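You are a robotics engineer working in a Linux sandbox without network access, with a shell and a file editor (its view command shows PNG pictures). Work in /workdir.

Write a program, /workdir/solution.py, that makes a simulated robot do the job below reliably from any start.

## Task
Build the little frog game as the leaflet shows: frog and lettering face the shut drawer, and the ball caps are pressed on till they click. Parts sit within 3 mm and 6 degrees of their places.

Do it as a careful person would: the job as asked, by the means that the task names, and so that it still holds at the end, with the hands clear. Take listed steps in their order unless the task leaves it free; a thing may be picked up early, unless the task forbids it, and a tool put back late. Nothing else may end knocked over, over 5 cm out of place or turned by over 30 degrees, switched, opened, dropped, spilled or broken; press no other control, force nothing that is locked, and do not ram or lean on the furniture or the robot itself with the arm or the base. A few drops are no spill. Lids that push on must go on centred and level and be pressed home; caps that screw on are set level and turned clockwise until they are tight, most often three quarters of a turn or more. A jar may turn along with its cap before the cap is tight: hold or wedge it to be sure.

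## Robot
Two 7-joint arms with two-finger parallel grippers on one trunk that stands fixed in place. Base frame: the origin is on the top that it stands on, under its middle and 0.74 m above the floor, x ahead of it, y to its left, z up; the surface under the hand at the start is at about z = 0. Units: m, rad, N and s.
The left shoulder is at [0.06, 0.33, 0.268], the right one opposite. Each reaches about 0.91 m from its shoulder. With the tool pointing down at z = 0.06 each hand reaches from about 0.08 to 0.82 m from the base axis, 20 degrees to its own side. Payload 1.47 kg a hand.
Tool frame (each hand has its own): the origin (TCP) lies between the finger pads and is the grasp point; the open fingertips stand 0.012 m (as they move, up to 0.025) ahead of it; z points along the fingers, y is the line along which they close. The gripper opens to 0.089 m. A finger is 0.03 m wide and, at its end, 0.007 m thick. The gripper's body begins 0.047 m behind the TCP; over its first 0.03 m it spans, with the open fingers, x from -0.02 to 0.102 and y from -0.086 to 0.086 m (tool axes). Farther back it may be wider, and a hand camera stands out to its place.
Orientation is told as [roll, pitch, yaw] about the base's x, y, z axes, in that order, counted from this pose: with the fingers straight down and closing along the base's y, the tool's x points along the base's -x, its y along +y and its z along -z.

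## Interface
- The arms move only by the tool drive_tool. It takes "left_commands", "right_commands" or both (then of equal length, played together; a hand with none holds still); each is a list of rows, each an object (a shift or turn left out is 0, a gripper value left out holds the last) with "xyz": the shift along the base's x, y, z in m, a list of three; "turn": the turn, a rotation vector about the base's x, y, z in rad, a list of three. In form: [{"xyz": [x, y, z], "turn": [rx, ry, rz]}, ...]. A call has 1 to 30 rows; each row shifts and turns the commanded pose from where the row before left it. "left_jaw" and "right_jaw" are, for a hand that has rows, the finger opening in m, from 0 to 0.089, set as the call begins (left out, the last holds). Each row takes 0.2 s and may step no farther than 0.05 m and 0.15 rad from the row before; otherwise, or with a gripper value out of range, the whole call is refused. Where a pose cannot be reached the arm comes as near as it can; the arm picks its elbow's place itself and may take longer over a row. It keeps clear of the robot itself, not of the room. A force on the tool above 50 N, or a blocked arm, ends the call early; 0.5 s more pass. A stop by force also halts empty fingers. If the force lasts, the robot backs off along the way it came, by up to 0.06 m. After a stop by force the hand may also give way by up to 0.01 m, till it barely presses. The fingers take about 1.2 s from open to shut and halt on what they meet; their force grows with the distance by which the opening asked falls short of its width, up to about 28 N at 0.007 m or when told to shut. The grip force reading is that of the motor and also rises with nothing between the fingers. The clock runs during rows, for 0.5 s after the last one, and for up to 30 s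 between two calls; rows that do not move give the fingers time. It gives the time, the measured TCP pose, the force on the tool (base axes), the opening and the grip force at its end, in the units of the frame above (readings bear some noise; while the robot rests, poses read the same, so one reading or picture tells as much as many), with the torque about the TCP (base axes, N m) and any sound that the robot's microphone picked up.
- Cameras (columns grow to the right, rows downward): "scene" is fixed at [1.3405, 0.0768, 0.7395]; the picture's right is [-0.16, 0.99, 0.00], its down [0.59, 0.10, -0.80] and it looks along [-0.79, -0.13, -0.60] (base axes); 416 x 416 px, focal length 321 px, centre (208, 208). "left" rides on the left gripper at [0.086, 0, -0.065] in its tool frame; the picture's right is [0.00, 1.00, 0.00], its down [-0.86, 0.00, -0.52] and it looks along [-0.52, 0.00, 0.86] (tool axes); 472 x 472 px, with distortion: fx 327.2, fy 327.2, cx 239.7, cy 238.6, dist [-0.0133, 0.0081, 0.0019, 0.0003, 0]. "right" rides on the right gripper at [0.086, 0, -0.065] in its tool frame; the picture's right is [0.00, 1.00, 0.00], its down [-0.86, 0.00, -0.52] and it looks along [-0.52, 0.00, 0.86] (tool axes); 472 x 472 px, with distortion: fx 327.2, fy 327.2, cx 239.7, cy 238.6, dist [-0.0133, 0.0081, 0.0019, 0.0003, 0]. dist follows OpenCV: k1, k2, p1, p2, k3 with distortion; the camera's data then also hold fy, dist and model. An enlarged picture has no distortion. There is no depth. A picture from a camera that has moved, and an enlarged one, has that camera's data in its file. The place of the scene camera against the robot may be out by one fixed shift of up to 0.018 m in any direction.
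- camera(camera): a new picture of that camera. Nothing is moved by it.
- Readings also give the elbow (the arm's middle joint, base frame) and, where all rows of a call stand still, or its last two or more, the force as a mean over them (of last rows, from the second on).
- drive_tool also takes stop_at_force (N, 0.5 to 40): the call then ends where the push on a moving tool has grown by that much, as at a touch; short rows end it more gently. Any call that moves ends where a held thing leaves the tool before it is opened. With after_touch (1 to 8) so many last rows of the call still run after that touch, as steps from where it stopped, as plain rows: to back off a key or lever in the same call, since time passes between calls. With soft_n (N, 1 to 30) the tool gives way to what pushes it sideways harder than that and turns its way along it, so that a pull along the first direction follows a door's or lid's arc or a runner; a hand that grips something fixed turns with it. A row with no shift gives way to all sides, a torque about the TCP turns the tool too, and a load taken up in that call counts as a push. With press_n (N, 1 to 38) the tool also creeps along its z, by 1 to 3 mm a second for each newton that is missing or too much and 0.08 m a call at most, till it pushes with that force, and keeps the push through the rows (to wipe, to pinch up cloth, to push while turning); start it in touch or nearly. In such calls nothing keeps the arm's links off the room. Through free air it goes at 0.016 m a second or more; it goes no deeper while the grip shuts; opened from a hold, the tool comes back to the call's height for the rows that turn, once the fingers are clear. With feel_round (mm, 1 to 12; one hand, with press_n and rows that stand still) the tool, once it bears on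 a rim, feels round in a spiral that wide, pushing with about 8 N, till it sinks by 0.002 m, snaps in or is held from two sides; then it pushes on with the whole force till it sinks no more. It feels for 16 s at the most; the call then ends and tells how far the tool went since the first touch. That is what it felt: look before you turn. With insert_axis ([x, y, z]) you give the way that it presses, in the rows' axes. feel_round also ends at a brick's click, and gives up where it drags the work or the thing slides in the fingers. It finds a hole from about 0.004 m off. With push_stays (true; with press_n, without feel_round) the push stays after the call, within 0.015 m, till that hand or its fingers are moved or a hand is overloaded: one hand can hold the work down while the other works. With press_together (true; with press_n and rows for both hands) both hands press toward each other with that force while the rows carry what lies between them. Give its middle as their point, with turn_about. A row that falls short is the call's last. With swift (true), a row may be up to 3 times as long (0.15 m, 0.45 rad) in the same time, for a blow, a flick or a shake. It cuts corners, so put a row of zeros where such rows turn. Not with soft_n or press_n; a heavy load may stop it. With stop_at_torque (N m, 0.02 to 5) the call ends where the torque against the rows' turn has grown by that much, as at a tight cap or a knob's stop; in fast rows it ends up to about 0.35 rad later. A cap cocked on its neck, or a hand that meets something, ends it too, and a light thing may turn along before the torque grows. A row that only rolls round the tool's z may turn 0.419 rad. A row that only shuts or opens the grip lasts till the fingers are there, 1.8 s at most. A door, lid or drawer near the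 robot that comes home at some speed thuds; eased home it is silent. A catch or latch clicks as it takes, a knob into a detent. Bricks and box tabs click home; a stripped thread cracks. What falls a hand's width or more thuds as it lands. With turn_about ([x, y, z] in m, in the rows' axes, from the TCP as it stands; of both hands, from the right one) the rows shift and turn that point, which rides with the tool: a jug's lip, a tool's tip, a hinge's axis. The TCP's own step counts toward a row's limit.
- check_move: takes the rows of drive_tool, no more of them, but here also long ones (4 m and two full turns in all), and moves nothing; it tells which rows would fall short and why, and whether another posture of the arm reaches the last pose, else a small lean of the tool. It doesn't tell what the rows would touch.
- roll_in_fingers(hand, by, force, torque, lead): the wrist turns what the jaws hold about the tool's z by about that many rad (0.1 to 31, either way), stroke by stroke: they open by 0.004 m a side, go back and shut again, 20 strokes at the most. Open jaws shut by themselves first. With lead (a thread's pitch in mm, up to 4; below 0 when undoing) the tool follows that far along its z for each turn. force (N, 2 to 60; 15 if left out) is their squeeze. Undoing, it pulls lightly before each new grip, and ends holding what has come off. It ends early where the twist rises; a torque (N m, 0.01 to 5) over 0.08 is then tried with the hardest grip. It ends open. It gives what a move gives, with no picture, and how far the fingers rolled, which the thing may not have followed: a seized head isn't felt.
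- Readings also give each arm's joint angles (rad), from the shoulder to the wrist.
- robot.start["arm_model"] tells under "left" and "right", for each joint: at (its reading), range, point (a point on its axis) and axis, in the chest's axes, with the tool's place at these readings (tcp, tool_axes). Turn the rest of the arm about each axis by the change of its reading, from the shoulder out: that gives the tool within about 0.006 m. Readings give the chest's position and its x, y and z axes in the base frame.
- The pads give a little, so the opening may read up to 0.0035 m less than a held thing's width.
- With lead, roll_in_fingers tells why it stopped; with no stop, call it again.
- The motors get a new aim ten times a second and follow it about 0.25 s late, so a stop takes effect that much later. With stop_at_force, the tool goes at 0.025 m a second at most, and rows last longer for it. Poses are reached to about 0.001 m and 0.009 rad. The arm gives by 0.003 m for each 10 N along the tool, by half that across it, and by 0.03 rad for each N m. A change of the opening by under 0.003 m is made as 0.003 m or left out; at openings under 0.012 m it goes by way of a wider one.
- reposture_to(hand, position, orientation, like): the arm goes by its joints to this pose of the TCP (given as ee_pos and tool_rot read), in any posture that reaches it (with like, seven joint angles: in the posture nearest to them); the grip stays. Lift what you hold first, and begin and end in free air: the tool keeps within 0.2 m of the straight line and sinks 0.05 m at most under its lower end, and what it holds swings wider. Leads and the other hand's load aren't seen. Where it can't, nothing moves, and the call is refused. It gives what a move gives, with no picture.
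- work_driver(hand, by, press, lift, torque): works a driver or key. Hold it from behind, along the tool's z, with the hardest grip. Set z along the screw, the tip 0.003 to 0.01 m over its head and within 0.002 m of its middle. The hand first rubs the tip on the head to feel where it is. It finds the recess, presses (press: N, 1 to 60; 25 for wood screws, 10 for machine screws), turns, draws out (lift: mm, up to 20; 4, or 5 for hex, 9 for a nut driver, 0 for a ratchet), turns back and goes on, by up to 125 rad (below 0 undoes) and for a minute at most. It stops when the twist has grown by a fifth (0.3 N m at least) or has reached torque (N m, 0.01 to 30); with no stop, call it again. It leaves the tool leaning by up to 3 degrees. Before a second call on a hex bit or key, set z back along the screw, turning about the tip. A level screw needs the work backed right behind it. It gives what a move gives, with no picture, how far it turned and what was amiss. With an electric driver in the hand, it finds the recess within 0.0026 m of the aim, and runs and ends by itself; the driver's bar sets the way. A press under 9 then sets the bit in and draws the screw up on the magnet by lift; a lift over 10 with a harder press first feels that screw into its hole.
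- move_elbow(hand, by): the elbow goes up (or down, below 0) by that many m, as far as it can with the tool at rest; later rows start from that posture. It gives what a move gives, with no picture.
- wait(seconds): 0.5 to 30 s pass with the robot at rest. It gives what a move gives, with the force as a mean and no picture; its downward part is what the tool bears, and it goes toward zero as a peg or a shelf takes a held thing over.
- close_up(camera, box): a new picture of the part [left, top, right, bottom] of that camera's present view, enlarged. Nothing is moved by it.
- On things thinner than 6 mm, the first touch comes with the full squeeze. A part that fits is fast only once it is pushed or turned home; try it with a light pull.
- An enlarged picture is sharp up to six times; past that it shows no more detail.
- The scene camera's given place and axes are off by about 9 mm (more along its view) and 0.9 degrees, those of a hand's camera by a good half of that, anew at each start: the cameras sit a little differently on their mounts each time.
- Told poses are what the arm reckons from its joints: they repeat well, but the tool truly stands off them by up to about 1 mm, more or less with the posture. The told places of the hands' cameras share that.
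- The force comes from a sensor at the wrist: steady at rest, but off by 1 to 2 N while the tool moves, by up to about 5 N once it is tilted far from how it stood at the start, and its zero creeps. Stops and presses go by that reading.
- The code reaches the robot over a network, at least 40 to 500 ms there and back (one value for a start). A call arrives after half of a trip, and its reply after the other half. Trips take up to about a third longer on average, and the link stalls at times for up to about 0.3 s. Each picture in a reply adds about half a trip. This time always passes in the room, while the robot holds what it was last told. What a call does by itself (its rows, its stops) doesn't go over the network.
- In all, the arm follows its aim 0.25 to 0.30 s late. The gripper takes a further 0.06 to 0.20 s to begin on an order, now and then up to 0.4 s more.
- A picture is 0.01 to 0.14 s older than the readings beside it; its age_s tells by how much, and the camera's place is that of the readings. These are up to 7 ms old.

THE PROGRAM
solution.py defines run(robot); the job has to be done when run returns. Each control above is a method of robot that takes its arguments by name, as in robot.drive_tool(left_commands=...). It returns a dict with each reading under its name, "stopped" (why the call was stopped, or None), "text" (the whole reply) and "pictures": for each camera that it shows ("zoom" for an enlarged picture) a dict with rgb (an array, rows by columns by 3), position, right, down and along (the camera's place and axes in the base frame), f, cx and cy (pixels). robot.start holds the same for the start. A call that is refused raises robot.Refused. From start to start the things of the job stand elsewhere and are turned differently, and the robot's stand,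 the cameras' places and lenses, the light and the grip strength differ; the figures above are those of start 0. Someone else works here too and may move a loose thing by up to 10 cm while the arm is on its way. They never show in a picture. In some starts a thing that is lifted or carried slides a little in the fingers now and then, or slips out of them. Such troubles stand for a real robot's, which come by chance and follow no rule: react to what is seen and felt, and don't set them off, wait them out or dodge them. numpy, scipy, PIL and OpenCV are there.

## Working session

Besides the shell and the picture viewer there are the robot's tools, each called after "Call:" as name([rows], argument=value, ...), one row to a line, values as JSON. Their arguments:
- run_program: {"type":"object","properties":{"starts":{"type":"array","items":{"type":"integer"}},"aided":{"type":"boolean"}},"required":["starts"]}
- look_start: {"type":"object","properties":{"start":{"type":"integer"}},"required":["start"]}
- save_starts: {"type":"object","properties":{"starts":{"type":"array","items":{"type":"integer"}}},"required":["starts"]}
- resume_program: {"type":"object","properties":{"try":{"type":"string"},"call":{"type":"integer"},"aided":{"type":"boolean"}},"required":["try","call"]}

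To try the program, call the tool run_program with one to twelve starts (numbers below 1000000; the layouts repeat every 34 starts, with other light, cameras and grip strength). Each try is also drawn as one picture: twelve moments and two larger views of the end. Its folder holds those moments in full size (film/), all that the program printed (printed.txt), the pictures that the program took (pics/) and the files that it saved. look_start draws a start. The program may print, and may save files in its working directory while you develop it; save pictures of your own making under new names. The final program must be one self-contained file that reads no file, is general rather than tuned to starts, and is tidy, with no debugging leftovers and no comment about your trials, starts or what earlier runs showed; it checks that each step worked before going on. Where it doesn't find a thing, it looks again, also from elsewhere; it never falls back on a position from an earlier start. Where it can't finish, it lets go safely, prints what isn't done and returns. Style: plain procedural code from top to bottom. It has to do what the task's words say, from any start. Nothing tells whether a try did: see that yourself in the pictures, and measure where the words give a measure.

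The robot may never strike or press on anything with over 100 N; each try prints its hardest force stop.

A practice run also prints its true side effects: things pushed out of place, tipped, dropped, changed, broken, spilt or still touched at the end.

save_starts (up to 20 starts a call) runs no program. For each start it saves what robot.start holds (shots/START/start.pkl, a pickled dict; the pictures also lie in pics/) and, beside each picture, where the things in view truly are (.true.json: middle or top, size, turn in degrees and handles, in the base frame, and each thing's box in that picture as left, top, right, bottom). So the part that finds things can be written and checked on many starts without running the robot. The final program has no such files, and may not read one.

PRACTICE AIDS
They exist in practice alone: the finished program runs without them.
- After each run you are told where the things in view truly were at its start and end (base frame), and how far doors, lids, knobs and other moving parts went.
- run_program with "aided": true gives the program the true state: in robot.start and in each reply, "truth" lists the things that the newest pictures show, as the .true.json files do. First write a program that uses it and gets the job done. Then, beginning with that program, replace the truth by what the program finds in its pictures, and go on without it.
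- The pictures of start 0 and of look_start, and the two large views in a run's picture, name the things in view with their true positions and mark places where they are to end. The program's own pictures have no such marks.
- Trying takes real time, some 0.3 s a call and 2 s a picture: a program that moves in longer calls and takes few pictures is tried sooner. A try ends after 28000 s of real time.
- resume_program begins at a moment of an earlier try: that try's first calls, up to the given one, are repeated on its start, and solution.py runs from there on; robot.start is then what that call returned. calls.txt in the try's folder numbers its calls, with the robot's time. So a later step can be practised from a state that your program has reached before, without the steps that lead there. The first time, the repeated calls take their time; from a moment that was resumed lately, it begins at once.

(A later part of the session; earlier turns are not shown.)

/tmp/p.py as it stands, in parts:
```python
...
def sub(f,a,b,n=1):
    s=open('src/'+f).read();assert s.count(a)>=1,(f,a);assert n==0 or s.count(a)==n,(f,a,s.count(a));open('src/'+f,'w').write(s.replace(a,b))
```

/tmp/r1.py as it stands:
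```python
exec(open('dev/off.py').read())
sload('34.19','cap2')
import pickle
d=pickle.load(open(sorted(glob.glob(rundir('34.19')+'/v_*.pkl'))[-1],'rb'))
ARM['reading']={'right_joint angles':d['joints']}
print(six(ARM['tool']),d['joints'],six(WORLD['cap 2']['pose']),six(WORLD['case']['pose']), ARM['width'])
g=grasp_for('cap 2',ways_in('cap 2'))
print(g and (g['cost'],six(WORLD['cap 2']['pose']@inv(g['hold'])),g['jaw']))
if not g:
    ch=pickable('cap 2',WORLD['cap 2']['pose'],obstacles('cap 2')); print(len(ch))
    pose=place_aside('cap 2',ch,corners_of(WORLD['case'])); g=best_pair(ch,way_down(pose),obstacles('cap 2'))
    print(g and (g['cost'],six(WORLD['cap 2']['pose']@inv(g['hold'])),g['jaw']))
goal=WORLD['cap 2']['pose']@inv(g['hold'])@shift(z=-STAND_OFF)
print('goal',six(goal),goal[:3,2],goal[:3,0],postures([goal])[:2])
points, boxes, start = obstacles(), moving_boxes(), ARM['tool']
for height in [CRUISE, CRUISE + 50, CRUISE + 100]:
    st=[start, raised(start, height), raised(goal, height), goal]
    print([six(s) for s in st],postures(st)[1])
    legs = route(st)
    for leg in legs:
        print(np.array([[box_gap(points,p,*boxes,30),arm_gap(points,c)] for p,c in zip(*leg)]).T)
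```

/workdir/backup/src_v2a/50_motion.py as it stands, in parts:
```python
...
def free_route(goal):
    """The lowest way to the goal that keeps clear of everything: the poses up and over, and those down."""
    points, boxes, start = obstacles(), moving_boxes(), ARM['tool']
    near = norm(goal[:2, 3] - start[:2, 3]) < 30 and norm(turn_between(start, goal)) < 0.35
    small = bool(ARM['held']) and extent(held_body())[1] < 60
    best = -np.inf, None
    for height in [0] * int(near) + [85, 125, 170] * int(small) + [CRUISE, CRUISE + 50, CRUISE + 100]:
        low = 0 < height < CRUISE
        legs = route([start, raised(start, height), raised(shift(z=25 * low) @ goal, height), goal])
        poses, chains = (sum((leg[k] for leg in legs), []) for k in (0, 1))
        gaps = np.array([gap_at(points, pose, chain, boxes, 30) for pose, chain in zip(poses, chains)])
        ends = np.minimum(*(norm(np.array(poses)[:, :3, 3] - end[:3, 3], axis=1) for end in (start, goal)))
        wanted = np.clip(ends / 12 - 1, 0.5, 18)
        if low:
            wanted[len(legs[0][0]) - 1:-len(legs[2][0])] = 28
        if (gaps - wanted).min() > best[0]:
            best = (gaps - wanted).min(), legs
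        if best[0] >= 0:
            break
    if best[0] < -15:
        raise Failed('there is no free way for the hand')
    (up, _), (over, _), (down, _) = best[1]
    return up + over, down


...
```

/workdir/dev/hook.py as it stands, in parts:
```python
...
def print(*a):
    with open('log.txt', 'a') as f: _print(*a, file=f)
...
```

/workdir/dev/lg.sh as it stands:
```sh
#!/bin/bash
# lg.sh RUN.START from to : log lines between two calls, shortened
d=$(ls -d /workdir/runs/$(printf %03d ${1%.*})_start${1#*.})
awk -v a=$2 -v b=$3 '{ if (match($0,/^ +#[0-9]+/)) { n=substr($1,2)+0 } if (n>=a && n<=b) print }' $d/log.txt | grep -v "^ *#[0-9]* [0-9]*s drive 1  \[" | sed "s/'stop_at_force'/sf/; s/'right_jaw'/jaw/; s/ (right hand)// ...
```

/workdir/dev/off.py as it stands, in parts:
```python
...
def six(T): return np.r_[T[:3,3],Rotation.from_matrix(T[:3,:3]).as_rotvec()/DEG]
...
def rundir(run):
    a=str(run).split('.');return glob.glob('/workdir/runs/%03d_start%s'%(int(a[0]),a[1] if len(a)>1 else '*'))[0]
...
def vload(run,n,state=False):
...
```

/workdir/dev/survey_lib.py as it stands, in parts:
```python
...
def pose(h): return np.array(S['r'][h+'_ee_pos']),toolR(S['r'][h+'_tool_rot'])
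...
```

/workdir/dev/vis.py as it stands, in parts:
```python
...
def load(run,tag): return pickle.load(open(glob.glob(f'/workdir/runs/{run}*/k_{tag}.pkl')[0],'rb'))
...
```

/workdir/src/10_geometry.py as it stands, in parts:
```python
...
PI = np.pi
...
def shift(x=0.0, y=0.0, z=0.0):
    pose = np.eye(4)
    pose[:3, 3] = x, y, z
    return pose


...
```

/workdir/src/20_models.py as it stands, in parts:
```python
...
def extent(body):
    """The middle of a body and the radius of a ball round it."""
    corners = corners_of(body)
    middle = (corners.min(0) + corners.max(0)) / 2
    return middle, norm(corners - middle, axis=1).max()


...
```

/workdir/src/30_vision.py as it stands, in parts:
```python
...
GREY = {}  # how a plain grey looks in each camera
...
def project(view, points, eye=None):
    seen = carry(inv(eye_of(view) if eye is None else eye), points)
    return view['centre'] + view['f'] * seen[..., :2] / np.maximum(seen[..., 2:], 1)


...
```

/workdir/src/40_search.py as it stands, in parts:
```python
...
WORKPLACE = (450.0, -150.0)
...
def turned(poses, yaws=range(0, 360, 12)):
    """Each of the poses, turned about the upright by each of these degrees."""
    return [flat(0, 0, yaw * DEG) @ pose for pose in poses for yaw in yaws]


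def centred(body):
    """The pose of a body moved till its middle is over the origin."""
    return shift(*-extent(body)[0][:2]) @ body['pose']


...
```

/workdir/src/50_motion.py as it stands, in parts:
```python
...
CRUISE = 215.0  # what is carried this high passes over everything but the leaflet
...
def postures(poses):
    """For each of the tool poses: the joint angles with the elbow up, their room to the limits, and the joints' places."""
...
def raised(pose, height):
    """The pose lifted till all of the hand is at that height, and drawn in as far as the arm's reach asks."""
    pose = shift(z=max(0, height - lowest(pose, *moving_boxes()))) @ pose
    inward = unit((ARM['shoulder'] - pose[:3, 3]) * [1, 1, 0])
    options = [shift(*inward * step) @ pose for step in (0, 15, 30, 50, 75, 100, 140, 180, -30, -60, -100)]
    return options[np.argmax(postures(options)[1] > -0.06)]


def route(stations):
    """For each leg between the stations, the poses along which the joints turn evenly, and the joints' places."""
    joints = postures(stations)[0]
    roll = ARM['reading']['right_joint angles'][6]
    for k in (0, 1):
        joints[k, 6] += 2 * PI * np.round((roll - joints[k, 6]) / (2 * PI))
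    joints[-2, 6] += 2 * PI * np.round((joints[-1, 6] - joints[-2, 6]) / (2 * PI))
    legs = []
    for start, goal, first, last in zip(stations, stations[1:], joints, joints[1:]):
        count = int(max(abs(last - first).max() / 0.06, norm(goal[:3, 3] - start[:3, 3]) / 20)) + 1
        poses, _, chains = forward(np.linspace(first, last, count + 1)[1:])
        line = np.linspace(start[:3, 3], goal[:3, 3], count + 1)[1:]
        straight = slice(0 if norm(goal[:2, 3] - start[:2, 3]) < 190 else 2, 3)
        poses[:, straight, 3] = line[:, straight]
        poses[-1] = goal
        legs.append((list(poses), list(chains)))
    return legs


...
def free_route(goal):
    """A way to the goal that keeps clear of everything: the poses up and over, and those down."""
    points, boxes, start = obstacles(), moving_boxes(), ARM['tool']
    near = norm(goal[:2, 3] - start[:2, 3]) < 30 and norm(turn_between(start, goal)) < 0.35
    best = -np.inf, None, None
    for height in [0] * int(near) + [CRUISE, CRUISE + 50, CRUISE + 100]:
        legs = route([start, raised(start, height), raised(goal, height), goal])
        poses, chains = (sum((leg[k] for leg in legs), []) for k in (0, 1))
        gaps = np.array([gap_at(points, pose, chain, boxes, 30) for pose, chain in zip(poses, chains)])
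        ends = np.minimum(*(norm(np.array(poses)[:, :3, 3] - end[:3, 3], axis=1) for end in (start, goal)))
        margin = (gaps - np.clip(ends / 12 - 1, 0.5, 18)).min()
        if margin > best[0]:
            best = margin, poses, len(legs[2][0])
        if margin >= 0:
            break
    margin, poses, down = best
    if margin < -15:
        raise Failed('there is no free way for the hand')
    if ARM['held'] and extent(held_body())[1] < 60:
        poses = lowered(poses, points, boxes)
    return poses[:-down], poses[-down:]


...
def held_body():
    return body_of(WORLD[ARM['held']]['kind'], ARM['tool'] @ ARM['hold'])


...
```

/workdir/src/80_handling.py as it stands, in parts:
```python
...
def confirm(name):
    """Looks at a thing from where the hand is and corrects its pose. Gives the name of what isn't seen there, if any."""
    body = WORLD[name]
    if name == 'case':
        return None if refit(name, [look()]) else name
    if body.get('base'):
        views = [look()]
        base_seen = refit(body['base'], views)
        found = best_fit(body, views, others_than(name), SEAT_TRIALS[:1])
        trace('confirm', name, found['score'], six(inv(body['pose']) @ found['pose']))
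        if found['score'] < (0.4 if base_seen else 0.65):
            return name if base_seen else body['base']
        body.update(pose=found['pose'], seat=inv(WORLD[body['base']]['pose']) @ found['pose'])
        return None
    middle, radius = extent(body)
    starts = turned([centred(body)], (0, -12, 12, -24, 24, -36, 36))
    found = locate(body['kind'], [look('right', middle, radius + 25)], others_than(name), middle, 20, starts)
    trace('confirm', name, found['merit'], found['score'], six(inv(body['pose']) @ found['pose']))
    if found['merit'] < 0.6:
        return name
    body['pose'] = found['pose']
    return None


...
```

View /tmp/b.png

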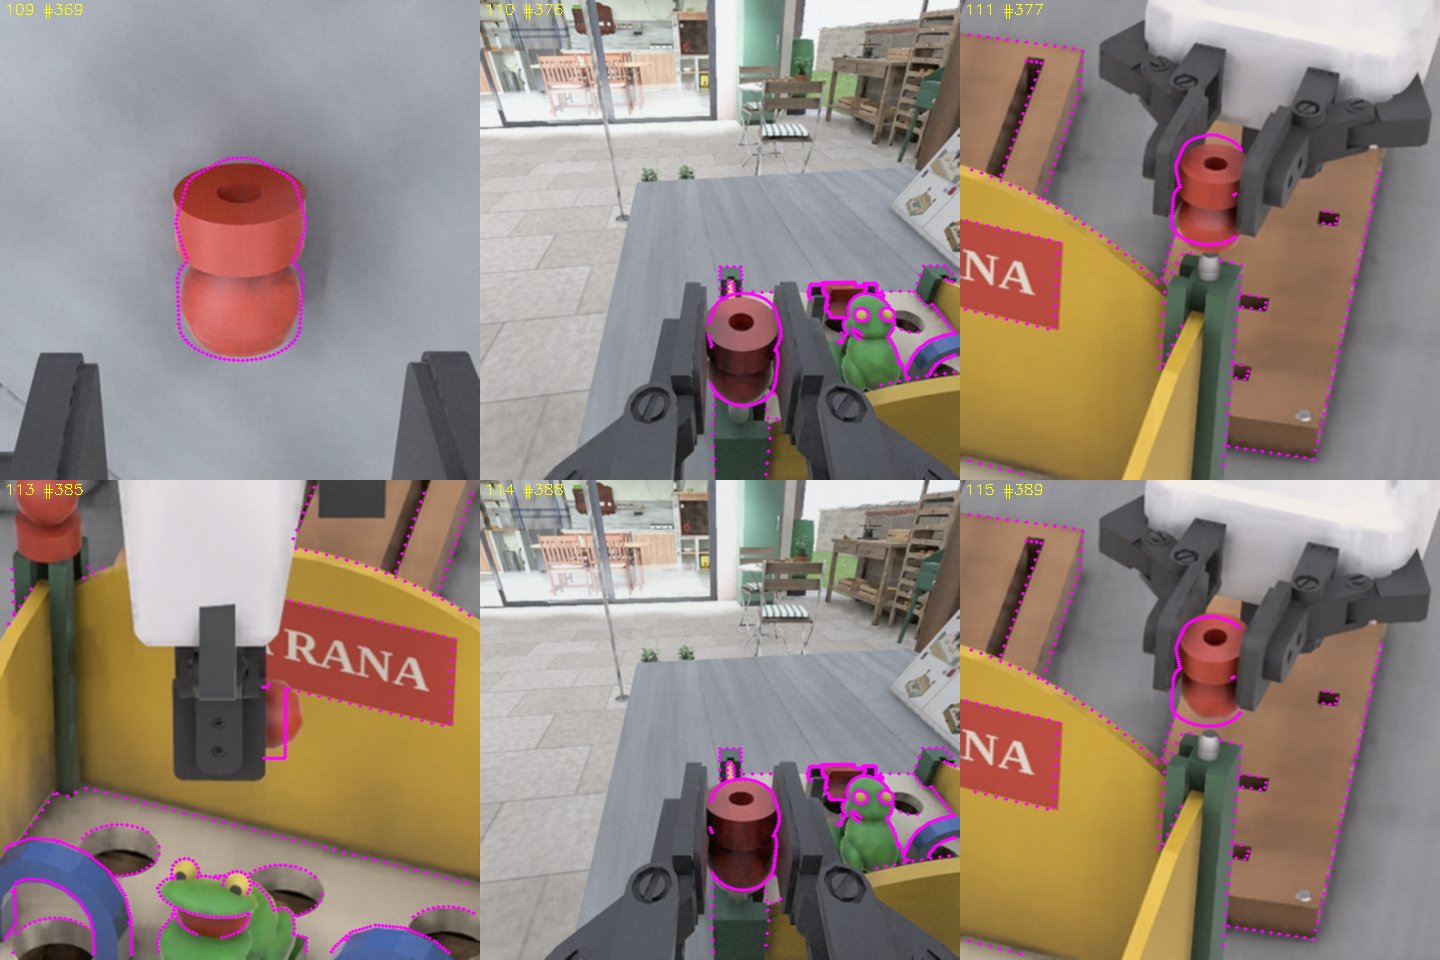

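View /tmp/a.png

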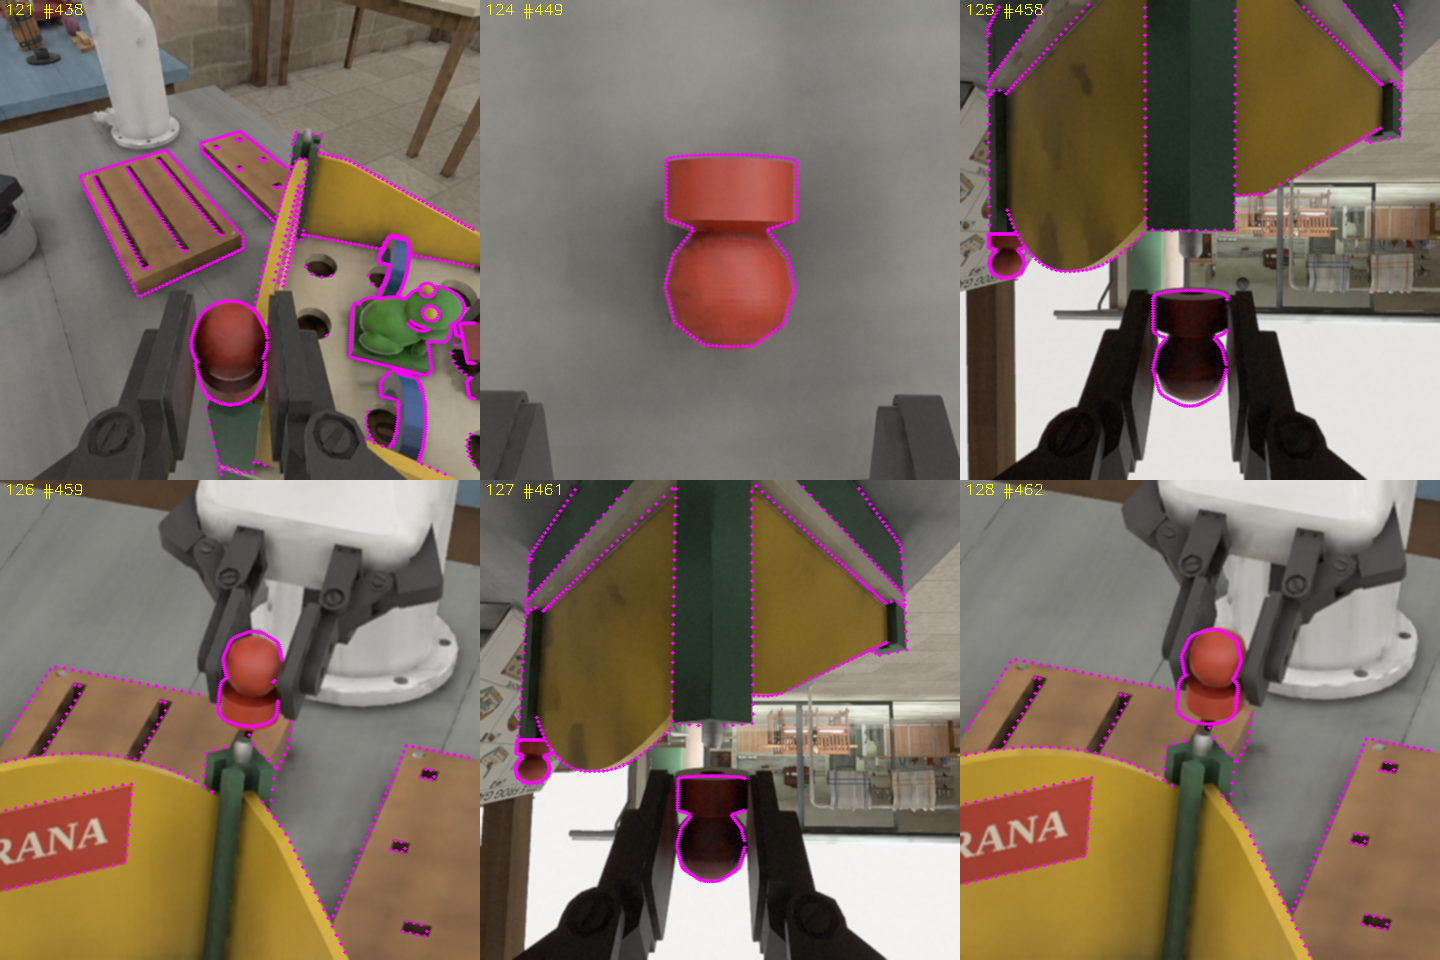

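```bash
cd /workdir; for d in runs/03[3-4]_start*; do echo $d $(grep -E "press_n|pressed" $d/log.txt | sed -E "s/.*'press_n': ([0-9]+)(, 'feel)?.*(HEARD snap)?.*/\1\2/; s/ *\* pressed/=>/" | tr '\n' ' '); done; cat > /tmp/r2.py <<'E'
exec(open('dev/off.py').read())
v=vload('34.18',125,True)
c=project(v,extent(held_body())[0]).astype(int);print(c,v['size'],np.exp(GREY['right']))
for dy in range(-70,80,10): print(dy,[v['rgb'][c[1]+dy,c[0]+dx].astype(int).tolist() for dx in (-40,-30,-15,0,15,30,40)])
m=v['masks']['red'];cv2.imwrite('/tmp/a.png',np.hstack([(255*(v['rgb'][:,:,::-1]/255)**.5),np.dstack([m]*3)*255]))
E
python /tmp/r2.py
```

```text
runs/033_start3 12 => -0.99 snap 12 20 28 35 38 => 2.78 12 20 28 35 38 => 2.7 18, 'feel 12 20 28 35 38 => 1.94 12 20 28 35 38 => 2.26 18, 'feel 12 20 28 35 38 => 1.62 12 20 28 35 38 => 2.53 12 20 28 35 38 => 2.2 12 20 28 35 38 => 1.8 18, 'feel 12 20 28 35 38 => 1.57 18, 'feel 12 20 28 35 38 => 1.46 18, 'feel 12 20 28 35 38 => 2.09 12 20 28 35 38 => 2.13 12 => -1.71 snap
runs/033_start7 12 => -0.63 snap
runs/034_start13 12 => -1.54 snap 18, 'feel => 8.43 18, 'feel 12 20 28 38 1 12 => -1.71 snap
runs/034_start14 12 => -2.66 snap 12 => -0.58 snap
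runs/034_start16 18, 'feel => -1.84 snap 12 => -1.28 snap
runs/034_start17 18, 'feel => 5.91 12 => -0.61 snap 12 => -2.37 snap
runs/034_start18 12 => -0.62 snap 18, 'feel 12 20 28 38 1 12 => -1.86 snap
runs/034_start19 12 => -1.85 snap
runs/034_start20 12 => -2.9 snap 12 20 => -1.92 snap
runs/034_start21 12 => -0.68 snap 12 => -0.77 snap
[225 341] 472 [112.64 111.66 105.89]
-70 [[52, 71, 54], [77, 109, 82], [216, 197, 178], [63, 62, 55], [77, 74, 55], [70, 69, 52], [74, 73, 56]]
-60 [[52, 69, 53], [82, 116, 88], [213, 195, 177], [61, 59, 51], [87, 83, 68], [81, 79, 65], [84, 83, 68]]
-50 [[7, 5, 2], [37, 31, 27], [56, 47, 37], [55, 47, 38], [58, 50, 40], [58, 49, 41], [32, 29, 25]]
-40 [[7, 5, 2], [6, 4, 3], [24, 3, 2], [27, 6, 5], [22, 5, 3], [5, 0, 0], [24, 14, 12]]
-30 [[23, 15, 13], [3, 1, 1], [16, 2, 1], [26, 7, 6], [18, 4, 2], [6, 1, 1], [40, 33, 32]]
-20 [[30, 23, 22], [4, 2, 1], [14, 1, 1], [25, 6, 4], [14, 4, 3], [5, 2, 1], [45, 39, 38]]
-10 [[29, 20, 19], [200, 199, 197], [11, 2, 2], [26, 5, 4], [13, 1, 1], [220, 220, 219], [43, 36, 35]]
0 [[30, 21, 20], [51, 49, 48], [8, 2, 2], [13, 3, 2], [10, 2, 2], [5, 2, 1], [41, 33, 33]]
10 [[28, 19, 17], [3, 1, 1], [8, 2, 1], [15, 6, 5], [8, 2, 2], [2, 0, 0], [39, 30, 29]]
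20 [[29, 19, 17], [2, 1, 0], [12, 2, 1], [19, 6, 5], [19, 2, 2], [7, 0, 0], [34, 25, 24]]
30 [[37, 28, 27], [81, 79, 78], [22, 4, 3], [25, 7, 5], [16, 3, 2], [12, 6, 5], [38, 29, 28]]
40 [[47, 40, 39], [221, 219, 218], [30, 18, 17], [39, 22, 20], [44, 27, 25], [122, 115, 113], [46, 39, 38]]
50 [[56, 51, 49], [222, 220, 218], [207, 202, 201], [71, 43, 40], [123, 112, 110], [222, 220, 218], [69, 65, 63]]
60 [[61, 57, 56], [221, 219, 218], [220, 219, 217], [222, 219, 218], [221, 220, 218], [221, 219, 218], [89, 85, 84]]
70 [[85, 82, 81], [222, 220, 218], [220, 218, 217], [221, 220, 218], [222, 220, 218], [221, 219, 218], [123, 121, 119]][ WARN:0@1.067] global loadsave.cpp:1063 imwrite_ Unsupported depth image for selected encoder is fallbacked to CV_8U.
```

View /tmp/a.png

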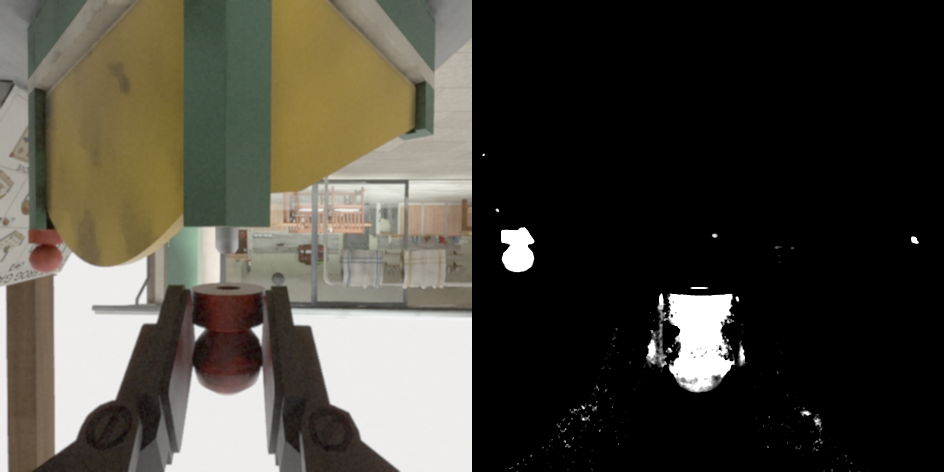

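```bash
cd /workdir; dev/lg.sh 34.17 33 135 "view\|move_\|refit" | grep -E "lane|grasp|22\}|jaw: 0.0\}" ; cat > /tmp/r3.py <<'E'
exec(open('dev/off.py').read())
for run in ('34.17','34.18','34.14'):
    print(run);last=None
    for n in range(1,60):
        d=pickle.load(open(rundir(run)+f'/v_{n:03d}.pkl','rb'))
        if 'case' in d['world'] and d['view']['camera']=='scene':
            p=six(d['world']['case']['pose'])[[0,1,5]]
            if last is None or abs(p-last).max()>2: print(d['call'],p)
            last=p
E
python /tmp/r3.py
```

```text
 * lane 12 [34.8 151.6 0. 0. 0. -10. ] []
 * grasp case 0.37 [-98. 99. 159. -180. -0. 0.] 36
 #37 97s drive 2 {jaw: 0.0} [345.1 27.6 159.1] F [0. -1. 0.] w 22.1 j [-0.1 1.5] 
 #39 114s drive 30 {sf: 22} [433.8 98.7 158.1] F [-2.3 -7. 0.3] w 24.1 j [-0.1 1.6] 
 #40 126s drive 24 {sf: 22} [477.9 140.7 158.2] F [-4.7 -5.4 -0.2] w 24.1 j [-0.1 1.5] 
 * lane 6 [27. 42.1 0. 0. 0. 10. ] []
 * grasp case 0.37 [-109. 88. 159. 127.3 127.3 -0. ] 36
 #52 152s drive 2 {jaw: 0.0} [455.3 147.6 159.1] F [0.1 -0.5 0.3] w 22.1 j [0.1 0.3] 
 #54 169s drive 30 {sf: 22} [480.6 149.1 158.2] F [-0.4 -6.2 0.2] w 22.8 j [0.1 0.2] 
 #55 171s drive 3 {sf: 22} [479.4 149.7 158.2] F [0.3 1.6 0.6] w 23.1 j [0.1 0.2] 
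 * lane 4 [23.5 21.2 0. 0. 0. 15. ] []
 * grasp case 0.37 [-109. 88. 159. 127.3 127.3 -0. ] 36
 #67 198s drive 2 {jaw: 0.0} [480.4 152.2 158.9] F [-0.1 1.1 0.2] w 22.1 j [0.1 0.4] 
 #69 213s drive 29 {sf: 22} [473.1 143.2 158.2] F [-0.6 -0.2 0.5] w 22.8 j [0.1 0.1] 
 * lane 4 [24.3 20.2 0. 0. 0. 15. ] []
 * grasp case 0.37 [-109. 88. 159. 127.3 127.3 -0. ] 36
 #81 240s drive 2 {jaw: 0.0} [474.4 145.4 159.3] F [-0.8 1.9 0.6] w 22.1 j [0.1 0.3] 
 #83 255s drive 29 {sf: 22} [467. 136.7 158.1] F [0.2 1.8 0.2] w 23.1 j [0.2 0.1] 
 * lane 4 [16.7 24.9 0. 0. 0. 15. ] []
 * grasp case 0.87 [-109. 88. 159. 127.3 127.3 -0. ] 36
 #95 281s drive 2 {jaw: 0.0} [468.2 139.6 159.1] F [-0.4 1.3 0.5] w 22.1 j [0.1 0.3] 
 #97 297s drive 30 {sf: 22} [459.9 136.5 158.3] F [-2.9 -2.9 1.3] w 22.8 j [0.2 0.1] 
 * lane 4 [9.6 30.1 0. 0. 0. 10. ] []
 * grasp case 1.37 [-109. 88. 159. 127.3 127.3 -0. ] 36
 #109 323s drive 2 {jaw: 0.0} [461. 138.6 159. ] F [0. 0.1 1. ] w 22.1 j [0.1 0.3] 
 #111 336s drive 24 {sf: 22} [464.8 146.7 158.6] F [-1.2 -3.1 1.8] w 22.8 j [0.2 0.1] 
 * lane 4 [25.6 18.5 0. 0. 0. 10. ] []
 * grasp case 1.87 [-109. 88. 159. 127.3 127.3 -0. ] 36
 #123 364s drive 2 {jaw: 0.0} [465.9 148.8 159. ] F [-0.3 -3.6 0.8] w 22.1 j [0.2 0.3] 
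 #125 377s drive 24 {sf: 22} [468.7 138.6 158.1] F [-4.7 -3.8 1.8] w 22.8 j [0.2 0.1] 
 * lane 1 [0. 0. 0. 0. 0. 0.] []
 * grasp drawer 0.55 [-34. 30. 35.6 127.3 127.3 -0. ] 19
34.17
23 [ 375.66 -107.34  -32.09]
47 [440.61   9.97 -57.3 ]
62 [457.5   15.51 -60.52]
76 [457.02   7.94 -58.19]
90 [455.57   1.21 -56.2 ]
104 [454.11   0.35 -53.88]
118 [458.12   9.95 -54.25]
132 [460.3    2.21 -54.73]
34.18
15 [478.13   3.16 142.56]
59 [438.98 -64.37  77.99]
63 [486.65   9.99 114.5 ]
80 [435.37 -67.91  79.27]
84 [493.6  -13.37 111.97]
115 [433.85 -72.28  77.19]
119 [477.74 -25.56 104.55]
149 [436.15 -73.67  74.72]
153 [478.92 -35.82  99.04]
169 [439.89 -67.03  79.1 ]
173 [472.09 -44.73  94.89]
34.14
16 [ 391.21 -147.28  -65.4 ]
35 [456.84 -75.12 -61.75]
50 [502.71 -35.09 -71.74]
64 [509.91 -42.79 -66.82]
78 [500.57 -31.43 -59.33]
95 [489.23 -31.2  -52.37]
```

```bash
cd /workdir; dev/lg.sh 34.18 26 220 "view\|move_\|refit" | grep -E "lane|grasp case|22\}" ; cat dev/lanes.py
```

```text
 * lane 14 [-10.8 79.9 0. 0. 0. -65. ] ['wheel']
 * grasp case 0.37 [109. 88. 159. 127.3 -127.3 0. ] 36
 #48 123s drive 30 {sf: 22} [345.9 39.4 158.5] F [3.8 -1.9 -0.2] w 22.7 j [-0.1 0.4] 
 #49 138s drive 30 {sf: 22} [346.6 50.8 157.8] F [2.4 -4.9 -0.4] w 23.0 j [-0.2 0.7] 
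 #50 153s drive 30 {sf: 22} [357.5 58.1 158.3] F [1.3 -3.2 -0.2] w 10.1 j [-0.2 1. ] 
 #51 159s drive 11 {sf: 22} [374.9 60.7 157.6] F [-1.3 2.3 -0.2] w 10.1 j [-0.2 1.1] 
 * lane 9 [-52.1 78.7 0. 0. 0. -35. ] []
 * grasp case 0.37 [120. 99. 159. -180. -0. 0.] 36
 #70 206s drive 30 {sf: 22} [349.2 83.3 158.7] F [4.2 -3.4 -0.3] w 22.7 j [0. -0.8] 
 #71 221s drive 30 {sf: 22} [347.9 83.6 158.7] F [2.2 -3.3 -0.1] w 22.7 j [-0. -0.6] 
 #72 231s drive 21 {sf: 22} [360.9 68.3 158.7] F [-1.4 1.9 0. ] w 22.3 j [-0. -0.5] 
 * lane 10 [-33.2 78.1 0. 0. 0. -35. ] ['wheel']
 * grasp case 0.37 [109. 88. 159. 127.3 -127.3 0. ] 36
 #105 314s drive 30 {sf: 22} [363. 74.5 158.7] F [4.5 -3.5 0.1] w 22.7 j [0.1 0.9] 
 #106 329s drive 30 {sf: 22} [362.2 62.3 158.6] F [3.8 -3.6 -0.2] w 23.0 j [0.1 1.1] 
 #107 334s drive 9 {sf: 22} [372.4 53.8 158.5] F [-1.9 2.5 -0.5] w 22.7 j [0.1 1.1] 
 * lane 7 [-38.3 51.3 0. 0. 0. -30. ] ['wheel']
 * grasp case 0.37 [109. 88. 159. 127.3 -127.3 0. ] 36
 #140 415s drive 30 {sf: 22} [361.6 64.8 159.2] F [4.1 -4.7 0.3] w 22.7 j [0.2 1. ] 
 #141 428s drive 27 {sf: 22} [381.7 53.7 158.5] F [-1.7 2.2 -0.5] w 22.7 j [0.2 1.2] 
 * lane 6 [-23.3 44.2 0. 0. 0. -20. ] []
 * grasp case 0.37 [120. 99. 159. -180. -0. 0.] 36
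 #160 475s drive 30 {sf: 22} [362.2 85.3 158.6] F [3.1 -4.1 -0.4] w 22.7 j [0.3 -0.5] 
 #161 482s drive 14 {sf: 22} [365. 69.3 158.5] F [1.1 -2.4 -0.4] w 23.0 j [0.3 -0.4] 
 * lane 5 [-16.5 41.6 0. 0. 0. -15. ] ['wheel']
 * grasp case 0.37 [120. 99. 159. -180. -0. 0.] 36
 #194 566s drive 30 {sf: 22} [354.2 75.2 157.6] F [2. -4. -0.7] w 22.7 j [0.4 -0.4] 
 #195 569s drive 7 {sf: 22} [355.8 71.9 158. ] F [1.2 2.2 -0.7] w 23.0 j [0.4 -0.4] 
 * lane 4 [-18.8 21.2 0. 0. 0. -15. ] []
 * grasp case 0.87 [120. 99. 159. -180. -0. 0.] 36
 #209 611s drive 30 {sf: 22} [368.3 73.1 158.9] F [0.5 1.5 -0.4] w 22.7 j [0.4 -0.4] 
 * lane 1 [0. 0. 0. 0. 0. 0.] []
exec(open('/workdir/dev/off.py').read())
ims=[]
def plot(path,txt):
    im=np.full((380,380,3),255,np.uint8);P=lambda p:np.round(np.c_[(p[:,1]+750)/3.2,(p[:,0]+150)/3.2]).astype(np.int32)
    for k,b in WORLD.items():
        for pc in b['pieces']: cv2.polylines(im,[cv2.convexHull(P(carry(b['pose'],pc['corners'])))],True,(0,0,0) if k!='case' else (0,150,0),1)
    for T in path[1:]: cv2.polylines(im,[cv2.convexHull(P(carry(T,FOOTPRINT)))],True,(255,200,120),1)
    if path:
        cv2.polylines(im,[cv2.convexHull(P(carry(path[-1],FOOTPRINT)))],True,(255,0,0),1);cv2.polylines(im,[cv2.convexHull(P(carry(path[-1],LANE)))],True,(0,0,255),1)
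    cv2.putText(im,txt,(3,372),0,.42,(0,0,200),1);return im
for n in ([int(a) for a in sys.argv[1:]] or range(34)):
    world_from_truth(n);t=time.time();c=WORLD['case']['pose']
    try: path,inway=plan_lane()
    except Failed as e: print(n,e);ims.append(plot([],'%d FAIL'%n));continue
    g=walking_grasp(path) if len(path)>1 else None
    d=six(inv(c)@path[-1]);txt='%d: %d steps %.0fmm %.0fdeg %s'%(n,len(path)-1,norm(d[:2]),d[5],inway)
    ims.append(plot(path,txt));o=''
    for name in inway:
        p=place_aside(name,pickable(name,WORLD[name]['pose'],obstacles(name)),swept_area(path));o+=' aside %s'%(None if p is None else p[:2,3].round())
        if p is not None: WORLD[name]['pose']=p
    move_base('case',path[-1]);bad=[]
    for name in PARTS:
        gg=grasp_for(name,ways_in(name))
        if not gg or gg['cost']>3: bad.append((name,gg and round(gg['cost'],1)))
        WORLD[name].update(base='case',seat=seats(name)[0]);move_base('case',path[-1])
    print(txt,'walk',g and g['worth'],o,bad,'%.1fs'%(time.time()-t),flush=True)
for k in range(0,len(ims),12): sheet(ims[k:k+12],4,'/tmp/l%d.png'%(k//12))
```

```bash
cd /workdir; dev/lg.sh 34.18 64 85;  dev/lg.sh 34.16 75 93; grep -h "" runs/034_start18/calls.txt | sed -n 66,76p | cut -c1-250; ls runs/034_start18 | head -20
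```

```text
 #64 view 22 scene
 * lane 9 [-52.1 78.7 0. 0. 0. -35. ] []
 * grasp case 0.37 [120. 99. 159. -180. -0. 0.] 36
 #65 185s drive 5 {jaw: 0.036} [348.5 77.3 228.7] F [0.4 0. 0. ] w 35.6 j [0. -1.] 
 #66 view 23 right
 * refit case right 0.83 288 [-0.1 0.7 -0.1 -0. 0. 0.1]
 #67 189s drive 3 {sf: 5} [347.7 78.2 159.2] F [0.1 0. -0.1] w 35.6 j [0. -1.] 
 #68 190s drive 2 {jaw: 0.0} [346.6 77.8 159.2] F [-3.2 -2.8 1.3] w 22.0 j [0. -1.] 
 #70 206s drive 30 {sf: 22} [349.2 83.3 158.7] F [4.2 -3.4 -0.3] w 22.7 j [0. -0.8] 
 #71 221s drive 30 {sf: 22} [347.9 83.6 158.7] F [2.2 -3.3 -0.1] w 22.7 j [-0. -0.6] 
 #72 231s drive 21 {sf: 22} [360.9 68.3 158.7] F [-1.4 1.9 0. ] w 22.3 j [-0. -0.5] 
 #73 232s drive 2 {jaw: 0.036} [362.1 66.5 159.8] F [-0.1 0. -0.1] w 36.0 j [-0. -0.5] 
 #75 236s drive 4 {sf: 15} [362.4 65.9 214.9] F [0.3 -0.8 -0.4] w 36.0 j [-0. -0.5] 
 #76 240s drive 18 {jaw: 0.089} [525.2 -75.6 308.9] F [-0.1 -0.5 -0.5] w 88.9 j [-0.3 0.5] 
 #77 view 24 right
 * refit case right 0.14 322 [-10.4 -1.6 0. 0. 0. -1.8]
 * AGAIN case
=== STATE again77 call 77
 #78 242s drive 3 {jaw: 0.089} [517.9 -107.9 310.3] F [0.2 -0.2 -0.3] w 88.9 j [-0.4 0.9] 
 #79 view 25 right
 #80 view 26 scene
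 * AGAIN found case [493.7 -13.8 0.1 0. -0. 112. ] moved [58.3 54.1]
 #81 250s drive 25 {jaw: 0.089} [515.7 73. 309.8] F [0.2 0.4 0.1] w 88.9 j [-0.1 -0.6] 
 #82 view 27 right
 * refit case right 0.85 257 [0.4 -0.1 -0. -0. 0. -0. ]
 #83 view 28 right
 * refit case right 0.86 257 [0. 0. -0.1 -0. 0. 0. ]
 #84 view 29 scene
 #85 view 30 scene
 * lane 10 [-33.2 78.1 0. 0. 0. -35. ] ['wheel']
 * grasp wheel 0.36 [0. -0. 15.7 -180. -0. 0. ] 42.7
 #75 201s drive 11 {jaw: 0.036} [533.2 -202. 237.9] F [0.2 0.3 -0.1] w 35.5 j [-0.2 1.2] 
 #76 202s drive 1 {sf: 10, jaw: 0.036} [534.3 -201.2 229.9] F [0.1 0.2 -0.1] w 35.5 j [-0.2 1.2] 
 #77 view 24 right
 * refit case right 0.92 287 [0.5 -0.3 -0. 0. 0. 0. ]
 #78 206s drive 3 {sf: 5} [532.3 -202.4 158.5] F [0.2 0.4 0.1] w 35.5 j [-0.2 1.2] 
 #79 208s drive 2 {jaw: 0.0} [532.4 -202.3 158.6] F [2.2 1.1 0. ] w 21.8 j [-0.2 1.2] 
 #81 224s drive 30 {sf: 22} [538. -133.1 156.7] F [-5.4 -1.1 0. ] w 21.8 j [-0.1 0.9] 
 #82 240s drive 30 {sf: 22} [509.6 -70.4 156.7] F [-3.7 -2.8 0. ] w 21.8 j [-0. 0.6] 
 #83 256s drive 30 {sf: 22} [453.5 -14.3 156.9] F [-1.6 -3.8 0. ] w 21.8 j [0.1 0.3] 
 #84 271s drive 30 {sf: 22} [424.7 1.4 156.6] F [-1.1 -4.1 0.1] w 22.2 j [0.1 0. ] 
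 #85 285s drive 27 {sf: 22} [404. 21.9 163.1] F [0.4 0.2 -0.2] w 0.0 j [0.2 -0.2] stopped in row 27: the held thing left the tool
 #86 287s drive 2 {jaw: 0.036} [403.8 21.9 162.8] F [0.2 0.1 -0.2] w 35.9 j [0.2 -0.2] 
 #88 291s drive 4 {sf: 15} [403.2 21.8 217.6] F [0.3 0.3 0. ] w 35.9 j [0.2 -0.2] 
 #89 295s drive 13 {jaw: 0.089} [512.3 -148. 309.8] F [0.3 0.2 -0.1] w 88.9 j [0. 0.6] 
 #90 view 25 right
 * refit case right 0.92 279 [-33.2 17.2 0.1 0. 0. -9.8]
 #91 view 26 right
 * refit case right 0.94 279 [0.1 -0.1 0.2 0. -0. 0. ]
 #92 view 27 scene
 #93 view 28 scene
 * lane 1 [0. -0. 0. 0. 0. 0.] ['cap 2']
 * grasp cap 2 -0.0 [13.9 -0. 18. -127.3 -0. 127.3] 39
66 185.2 s close_up
67 188.7 s drive_tool
68 190.2 s drive_tool
69 191.0 s drive_tool
70 205.7 s drive_tool
71 220.7 s drive_tool
72 231.0 s drive_tool
73 232.4 s drive_tool
74 233.2 s drive_tool
75 235.9 s drive_tool
76 240.2 s drive_tool
calls.txt
film
film.png
log.txt
pics
printed.txt
s_again112.pkl
s_again146.pkl
s_again166.pkl
s_again475.pkl
s_again56.pkl
s_again77.pkl
s_back.pkl
s_bridge1.pkl
s_bridge2.pkl
s_cap1.pkl
s_cap2.pkl
s_drawer.pkl
s_frog.pkl
s_post1.pkl
```

```bash
cd /workdir; cat /tmp/p.py; cat > /tmp/e1.py <<'E'
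exec(open('/tmp/p.py').read())
sub('50_motion.py','''    for k in (0, 1):
        joints[k, 6] += 2 * PI * np.round((roll - joints[k, 6]) / (2 * PI))
    joints[-2, 6] += 2 * PI * np.round((joints[-1, 6] - joints[-2, 6]) / (2 * PI))
''','''    ends = np.where(np.arange(len(joints)) < len(joints) / 2, roll, joints[-1, 6])
    joints[:, 6] += 2 * PI * np.round((ends - joints[:, 6]) / (2 * PI))
''')
sub('50_motion.py','''    for height in [0] * int(near) + [CRUISE, CRUISE + 50, CRUISE + 100]:
        legs = route([start, raised(start, height), raised(goal, height), goal])
''','''    for pull, height in [(0, 0)] * int(near) + list(itertools.product((0, 0.5, 0.9), (CRUISE, CRUISE + 50, CRUISE + 100))):
        first, last = raised(start, height), raised(goal, height)
        detour = [raised(shift(*pull * (WORKPLACE - pose[:2, 3])) @ pose, height) for pose in (first, last) if pull]
        legs = route([start, first, *detour, last, goal])
''')
sub('50_motion.py','''        margin = (gaps - np.clip(ends / 12 - 1, 0.5, 18)).min()
        if margin > best[0]:
            best = margin, poses, len(legs[2][0])
''','''        margin = (gaps - np.clip(ends / 12 - 1, 0.5, 18)).min()
        if margin > best[0] + 2 * bool(pull) and (not pull or postures(detour)[1].min() > -0.06):
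            best = margin, poses, len(legs[-1][0])
''')
sub('50_motion.py','''        if margin >= 0:
            break
    margin, poses, down = best''','''        if best[0] >= 0:
            break
    margin, poses, down = best''')
sub('80_handling.py','''    starts = turned([centred(body)], (0, -12, 12, -24, 24, -36, 36))
''','''    starts = turned([centred(body)], [half + turn for half in (0, 180) for turn in (0, -12, 12, -24, 24, -36, 36)][:14 if body['kind'] == 'cap' else 7])
''')
E
python /tmp/e1.py; python /tmp/r1.py | head -3; cat > /tmp/r1b.py <<'E'
exec(open('/tmp/r1.py').read().split('points, boxes')[0])
t=time.time();o,d=free_route(goal);print(time.time()-t)
print(np.array([six(p) for p in o+d])[::3]); print(postures(o+d)[1])
E
python /tmp/r1b.py
```

```text
import re
def sub(f,a,b,n=1):
    s=open('src/'+f).read();assert s.count(a)>=1,(f,a);assert n==0 or s.count(a)==n,(f,a,s.count(a));open('src/'+f,'w').write(s.replace(a,b))
[ 200.6  -143.58  186.79  120.78  -12.54  120.97] [1.33, 0.021, 0.691, 2.8, -0.942, 1.778, 2.885] [ 654.24 -131.61   11.61  123.46  -15.3   123.16] [ 418.73 -143.98    0.03   -0.08    0.01   47.99] 33.6
(np.float64(2.775671776717135), array([ 677.77, -137.07,   28.27, -175.66,   16.28,    0.21]), 39)
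goal [ 677.53 -141.44   98.14 -175.66   16.28    0.21] [ 0.    0.06 -1.  ] [ 0.98 -0.18 -0.01] (array([[0.28, 0.71, 0.  , 1.4 , 0.07, 1.  , 0.43]]), array([0.72]))
[ 200.6  -143.58  186.79  120.78  -12.54  120.97] [1.33, 0.021, 0.691, 2.8, -0.942, 1.778, 2.885] [ 654.24 -131.61   11.61  123.46  -15.3   123.16] [ 418.73 -143.98    0.03   -0.08    0.01   47.99] 33.6
(np.float64(2.775671776717135), array([ 677.77, -137.07,   28.27, -175.66,   16.28,    0.21]), 39)
goal [ 677.53 -141.44   98.14 -175.66   16.28    0.21] [ 0.    0.06 -1.  ] [ 0.98 -0.18 -0.01] (array([[0.28, 0.71, 0.  , 1.4 , 0.07, 1.  , 0.43]]), array([0.72]))
0.25961756706237793
[[ 200.6  -143.58  201.21  120.81  -12.3   121.2 ]
 [ 200.6  -143.58  244.44  120.79  -12.18  121.37]
 [ 213.07 -143.9   273.26  121.18  -13.08  120.81]
 [ 250.48 -144.86  273.26  121.82  -14.    120.65]
 [ 287.89 -145.82  273.26  121.65  -13.83  120.8 ]
 [ 325.3  -146.79  273.26  120.78  -12.54  120.97]
 [ 336.45 -162.36  270.42  120.89  -14.6   103.63]
 [ 343.8  -173.58  267.57  122.33  -16.15   86.66]
 [ 349.4  -179.44  264.72  124.97  -17.3    70.32]
 [ 355.49 -179.67  261.88  128.72  -18.13   54.85]
 [ 364.34 -174.77  259.03  133.51  -18.68   40.54]
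 [ 377.95 -166.    256.18  139.3   -18.99   27.67]
 [ 397.84 -155.24  253.34  146.04  -19.08   16.59]
 [ 424.94 -144.82  250.49  153.66  -18.95    7.69]
 [ 459.42 -137.35  247.65  162.01  -18.6     1.42]
 [ 500.67 -135.44  244.8   170.88  -18.03   -1.72]
 [ 547.34 -141.54  241.95 -178.48   17.12    1.25]
 [ 584.45 -144.94  241.   -175.65   16.28    0.22]
 [ 615.48 -143.77  241.   -175.65   16.27    0.22]
 [ 646.51 -142.61  241.   -175.65   16.27    0.22]
 [ 677.53 -141.44  241.   -175.66   16.28    0.21]
 [ 677.53 -141.44  187.43 -175.6    16.24    0.25]
 [ 677.53 -141.44  133.85 -175.61   16.25    0.24]]
[0.14 0.18 0.22 0.26 0.27 0.27 0.25 0.23 0.21 0.19 0.18 0.17 0.16 0.15 0.14 0.14 0.18 0.21 0.25 0.29 0.32 0.36 0.4  0.44 0.48 0.52 0.56 0.6  0.64 0.68 0.72 0.76 0.8
 0.84 0.87 0.91 0.93 0.95 0.96 0.98 1.   1.02 1.04 1.07 1.09 1.08 1.05 1.02 0.99 0.95 0.97 0.98 0.95 0.9  0.85 0.79 0.73 0.67 0.61 0.54 0.46 0.51 0.56 0.6  0.63 0.66
 0.69 0.71 0.72]
```

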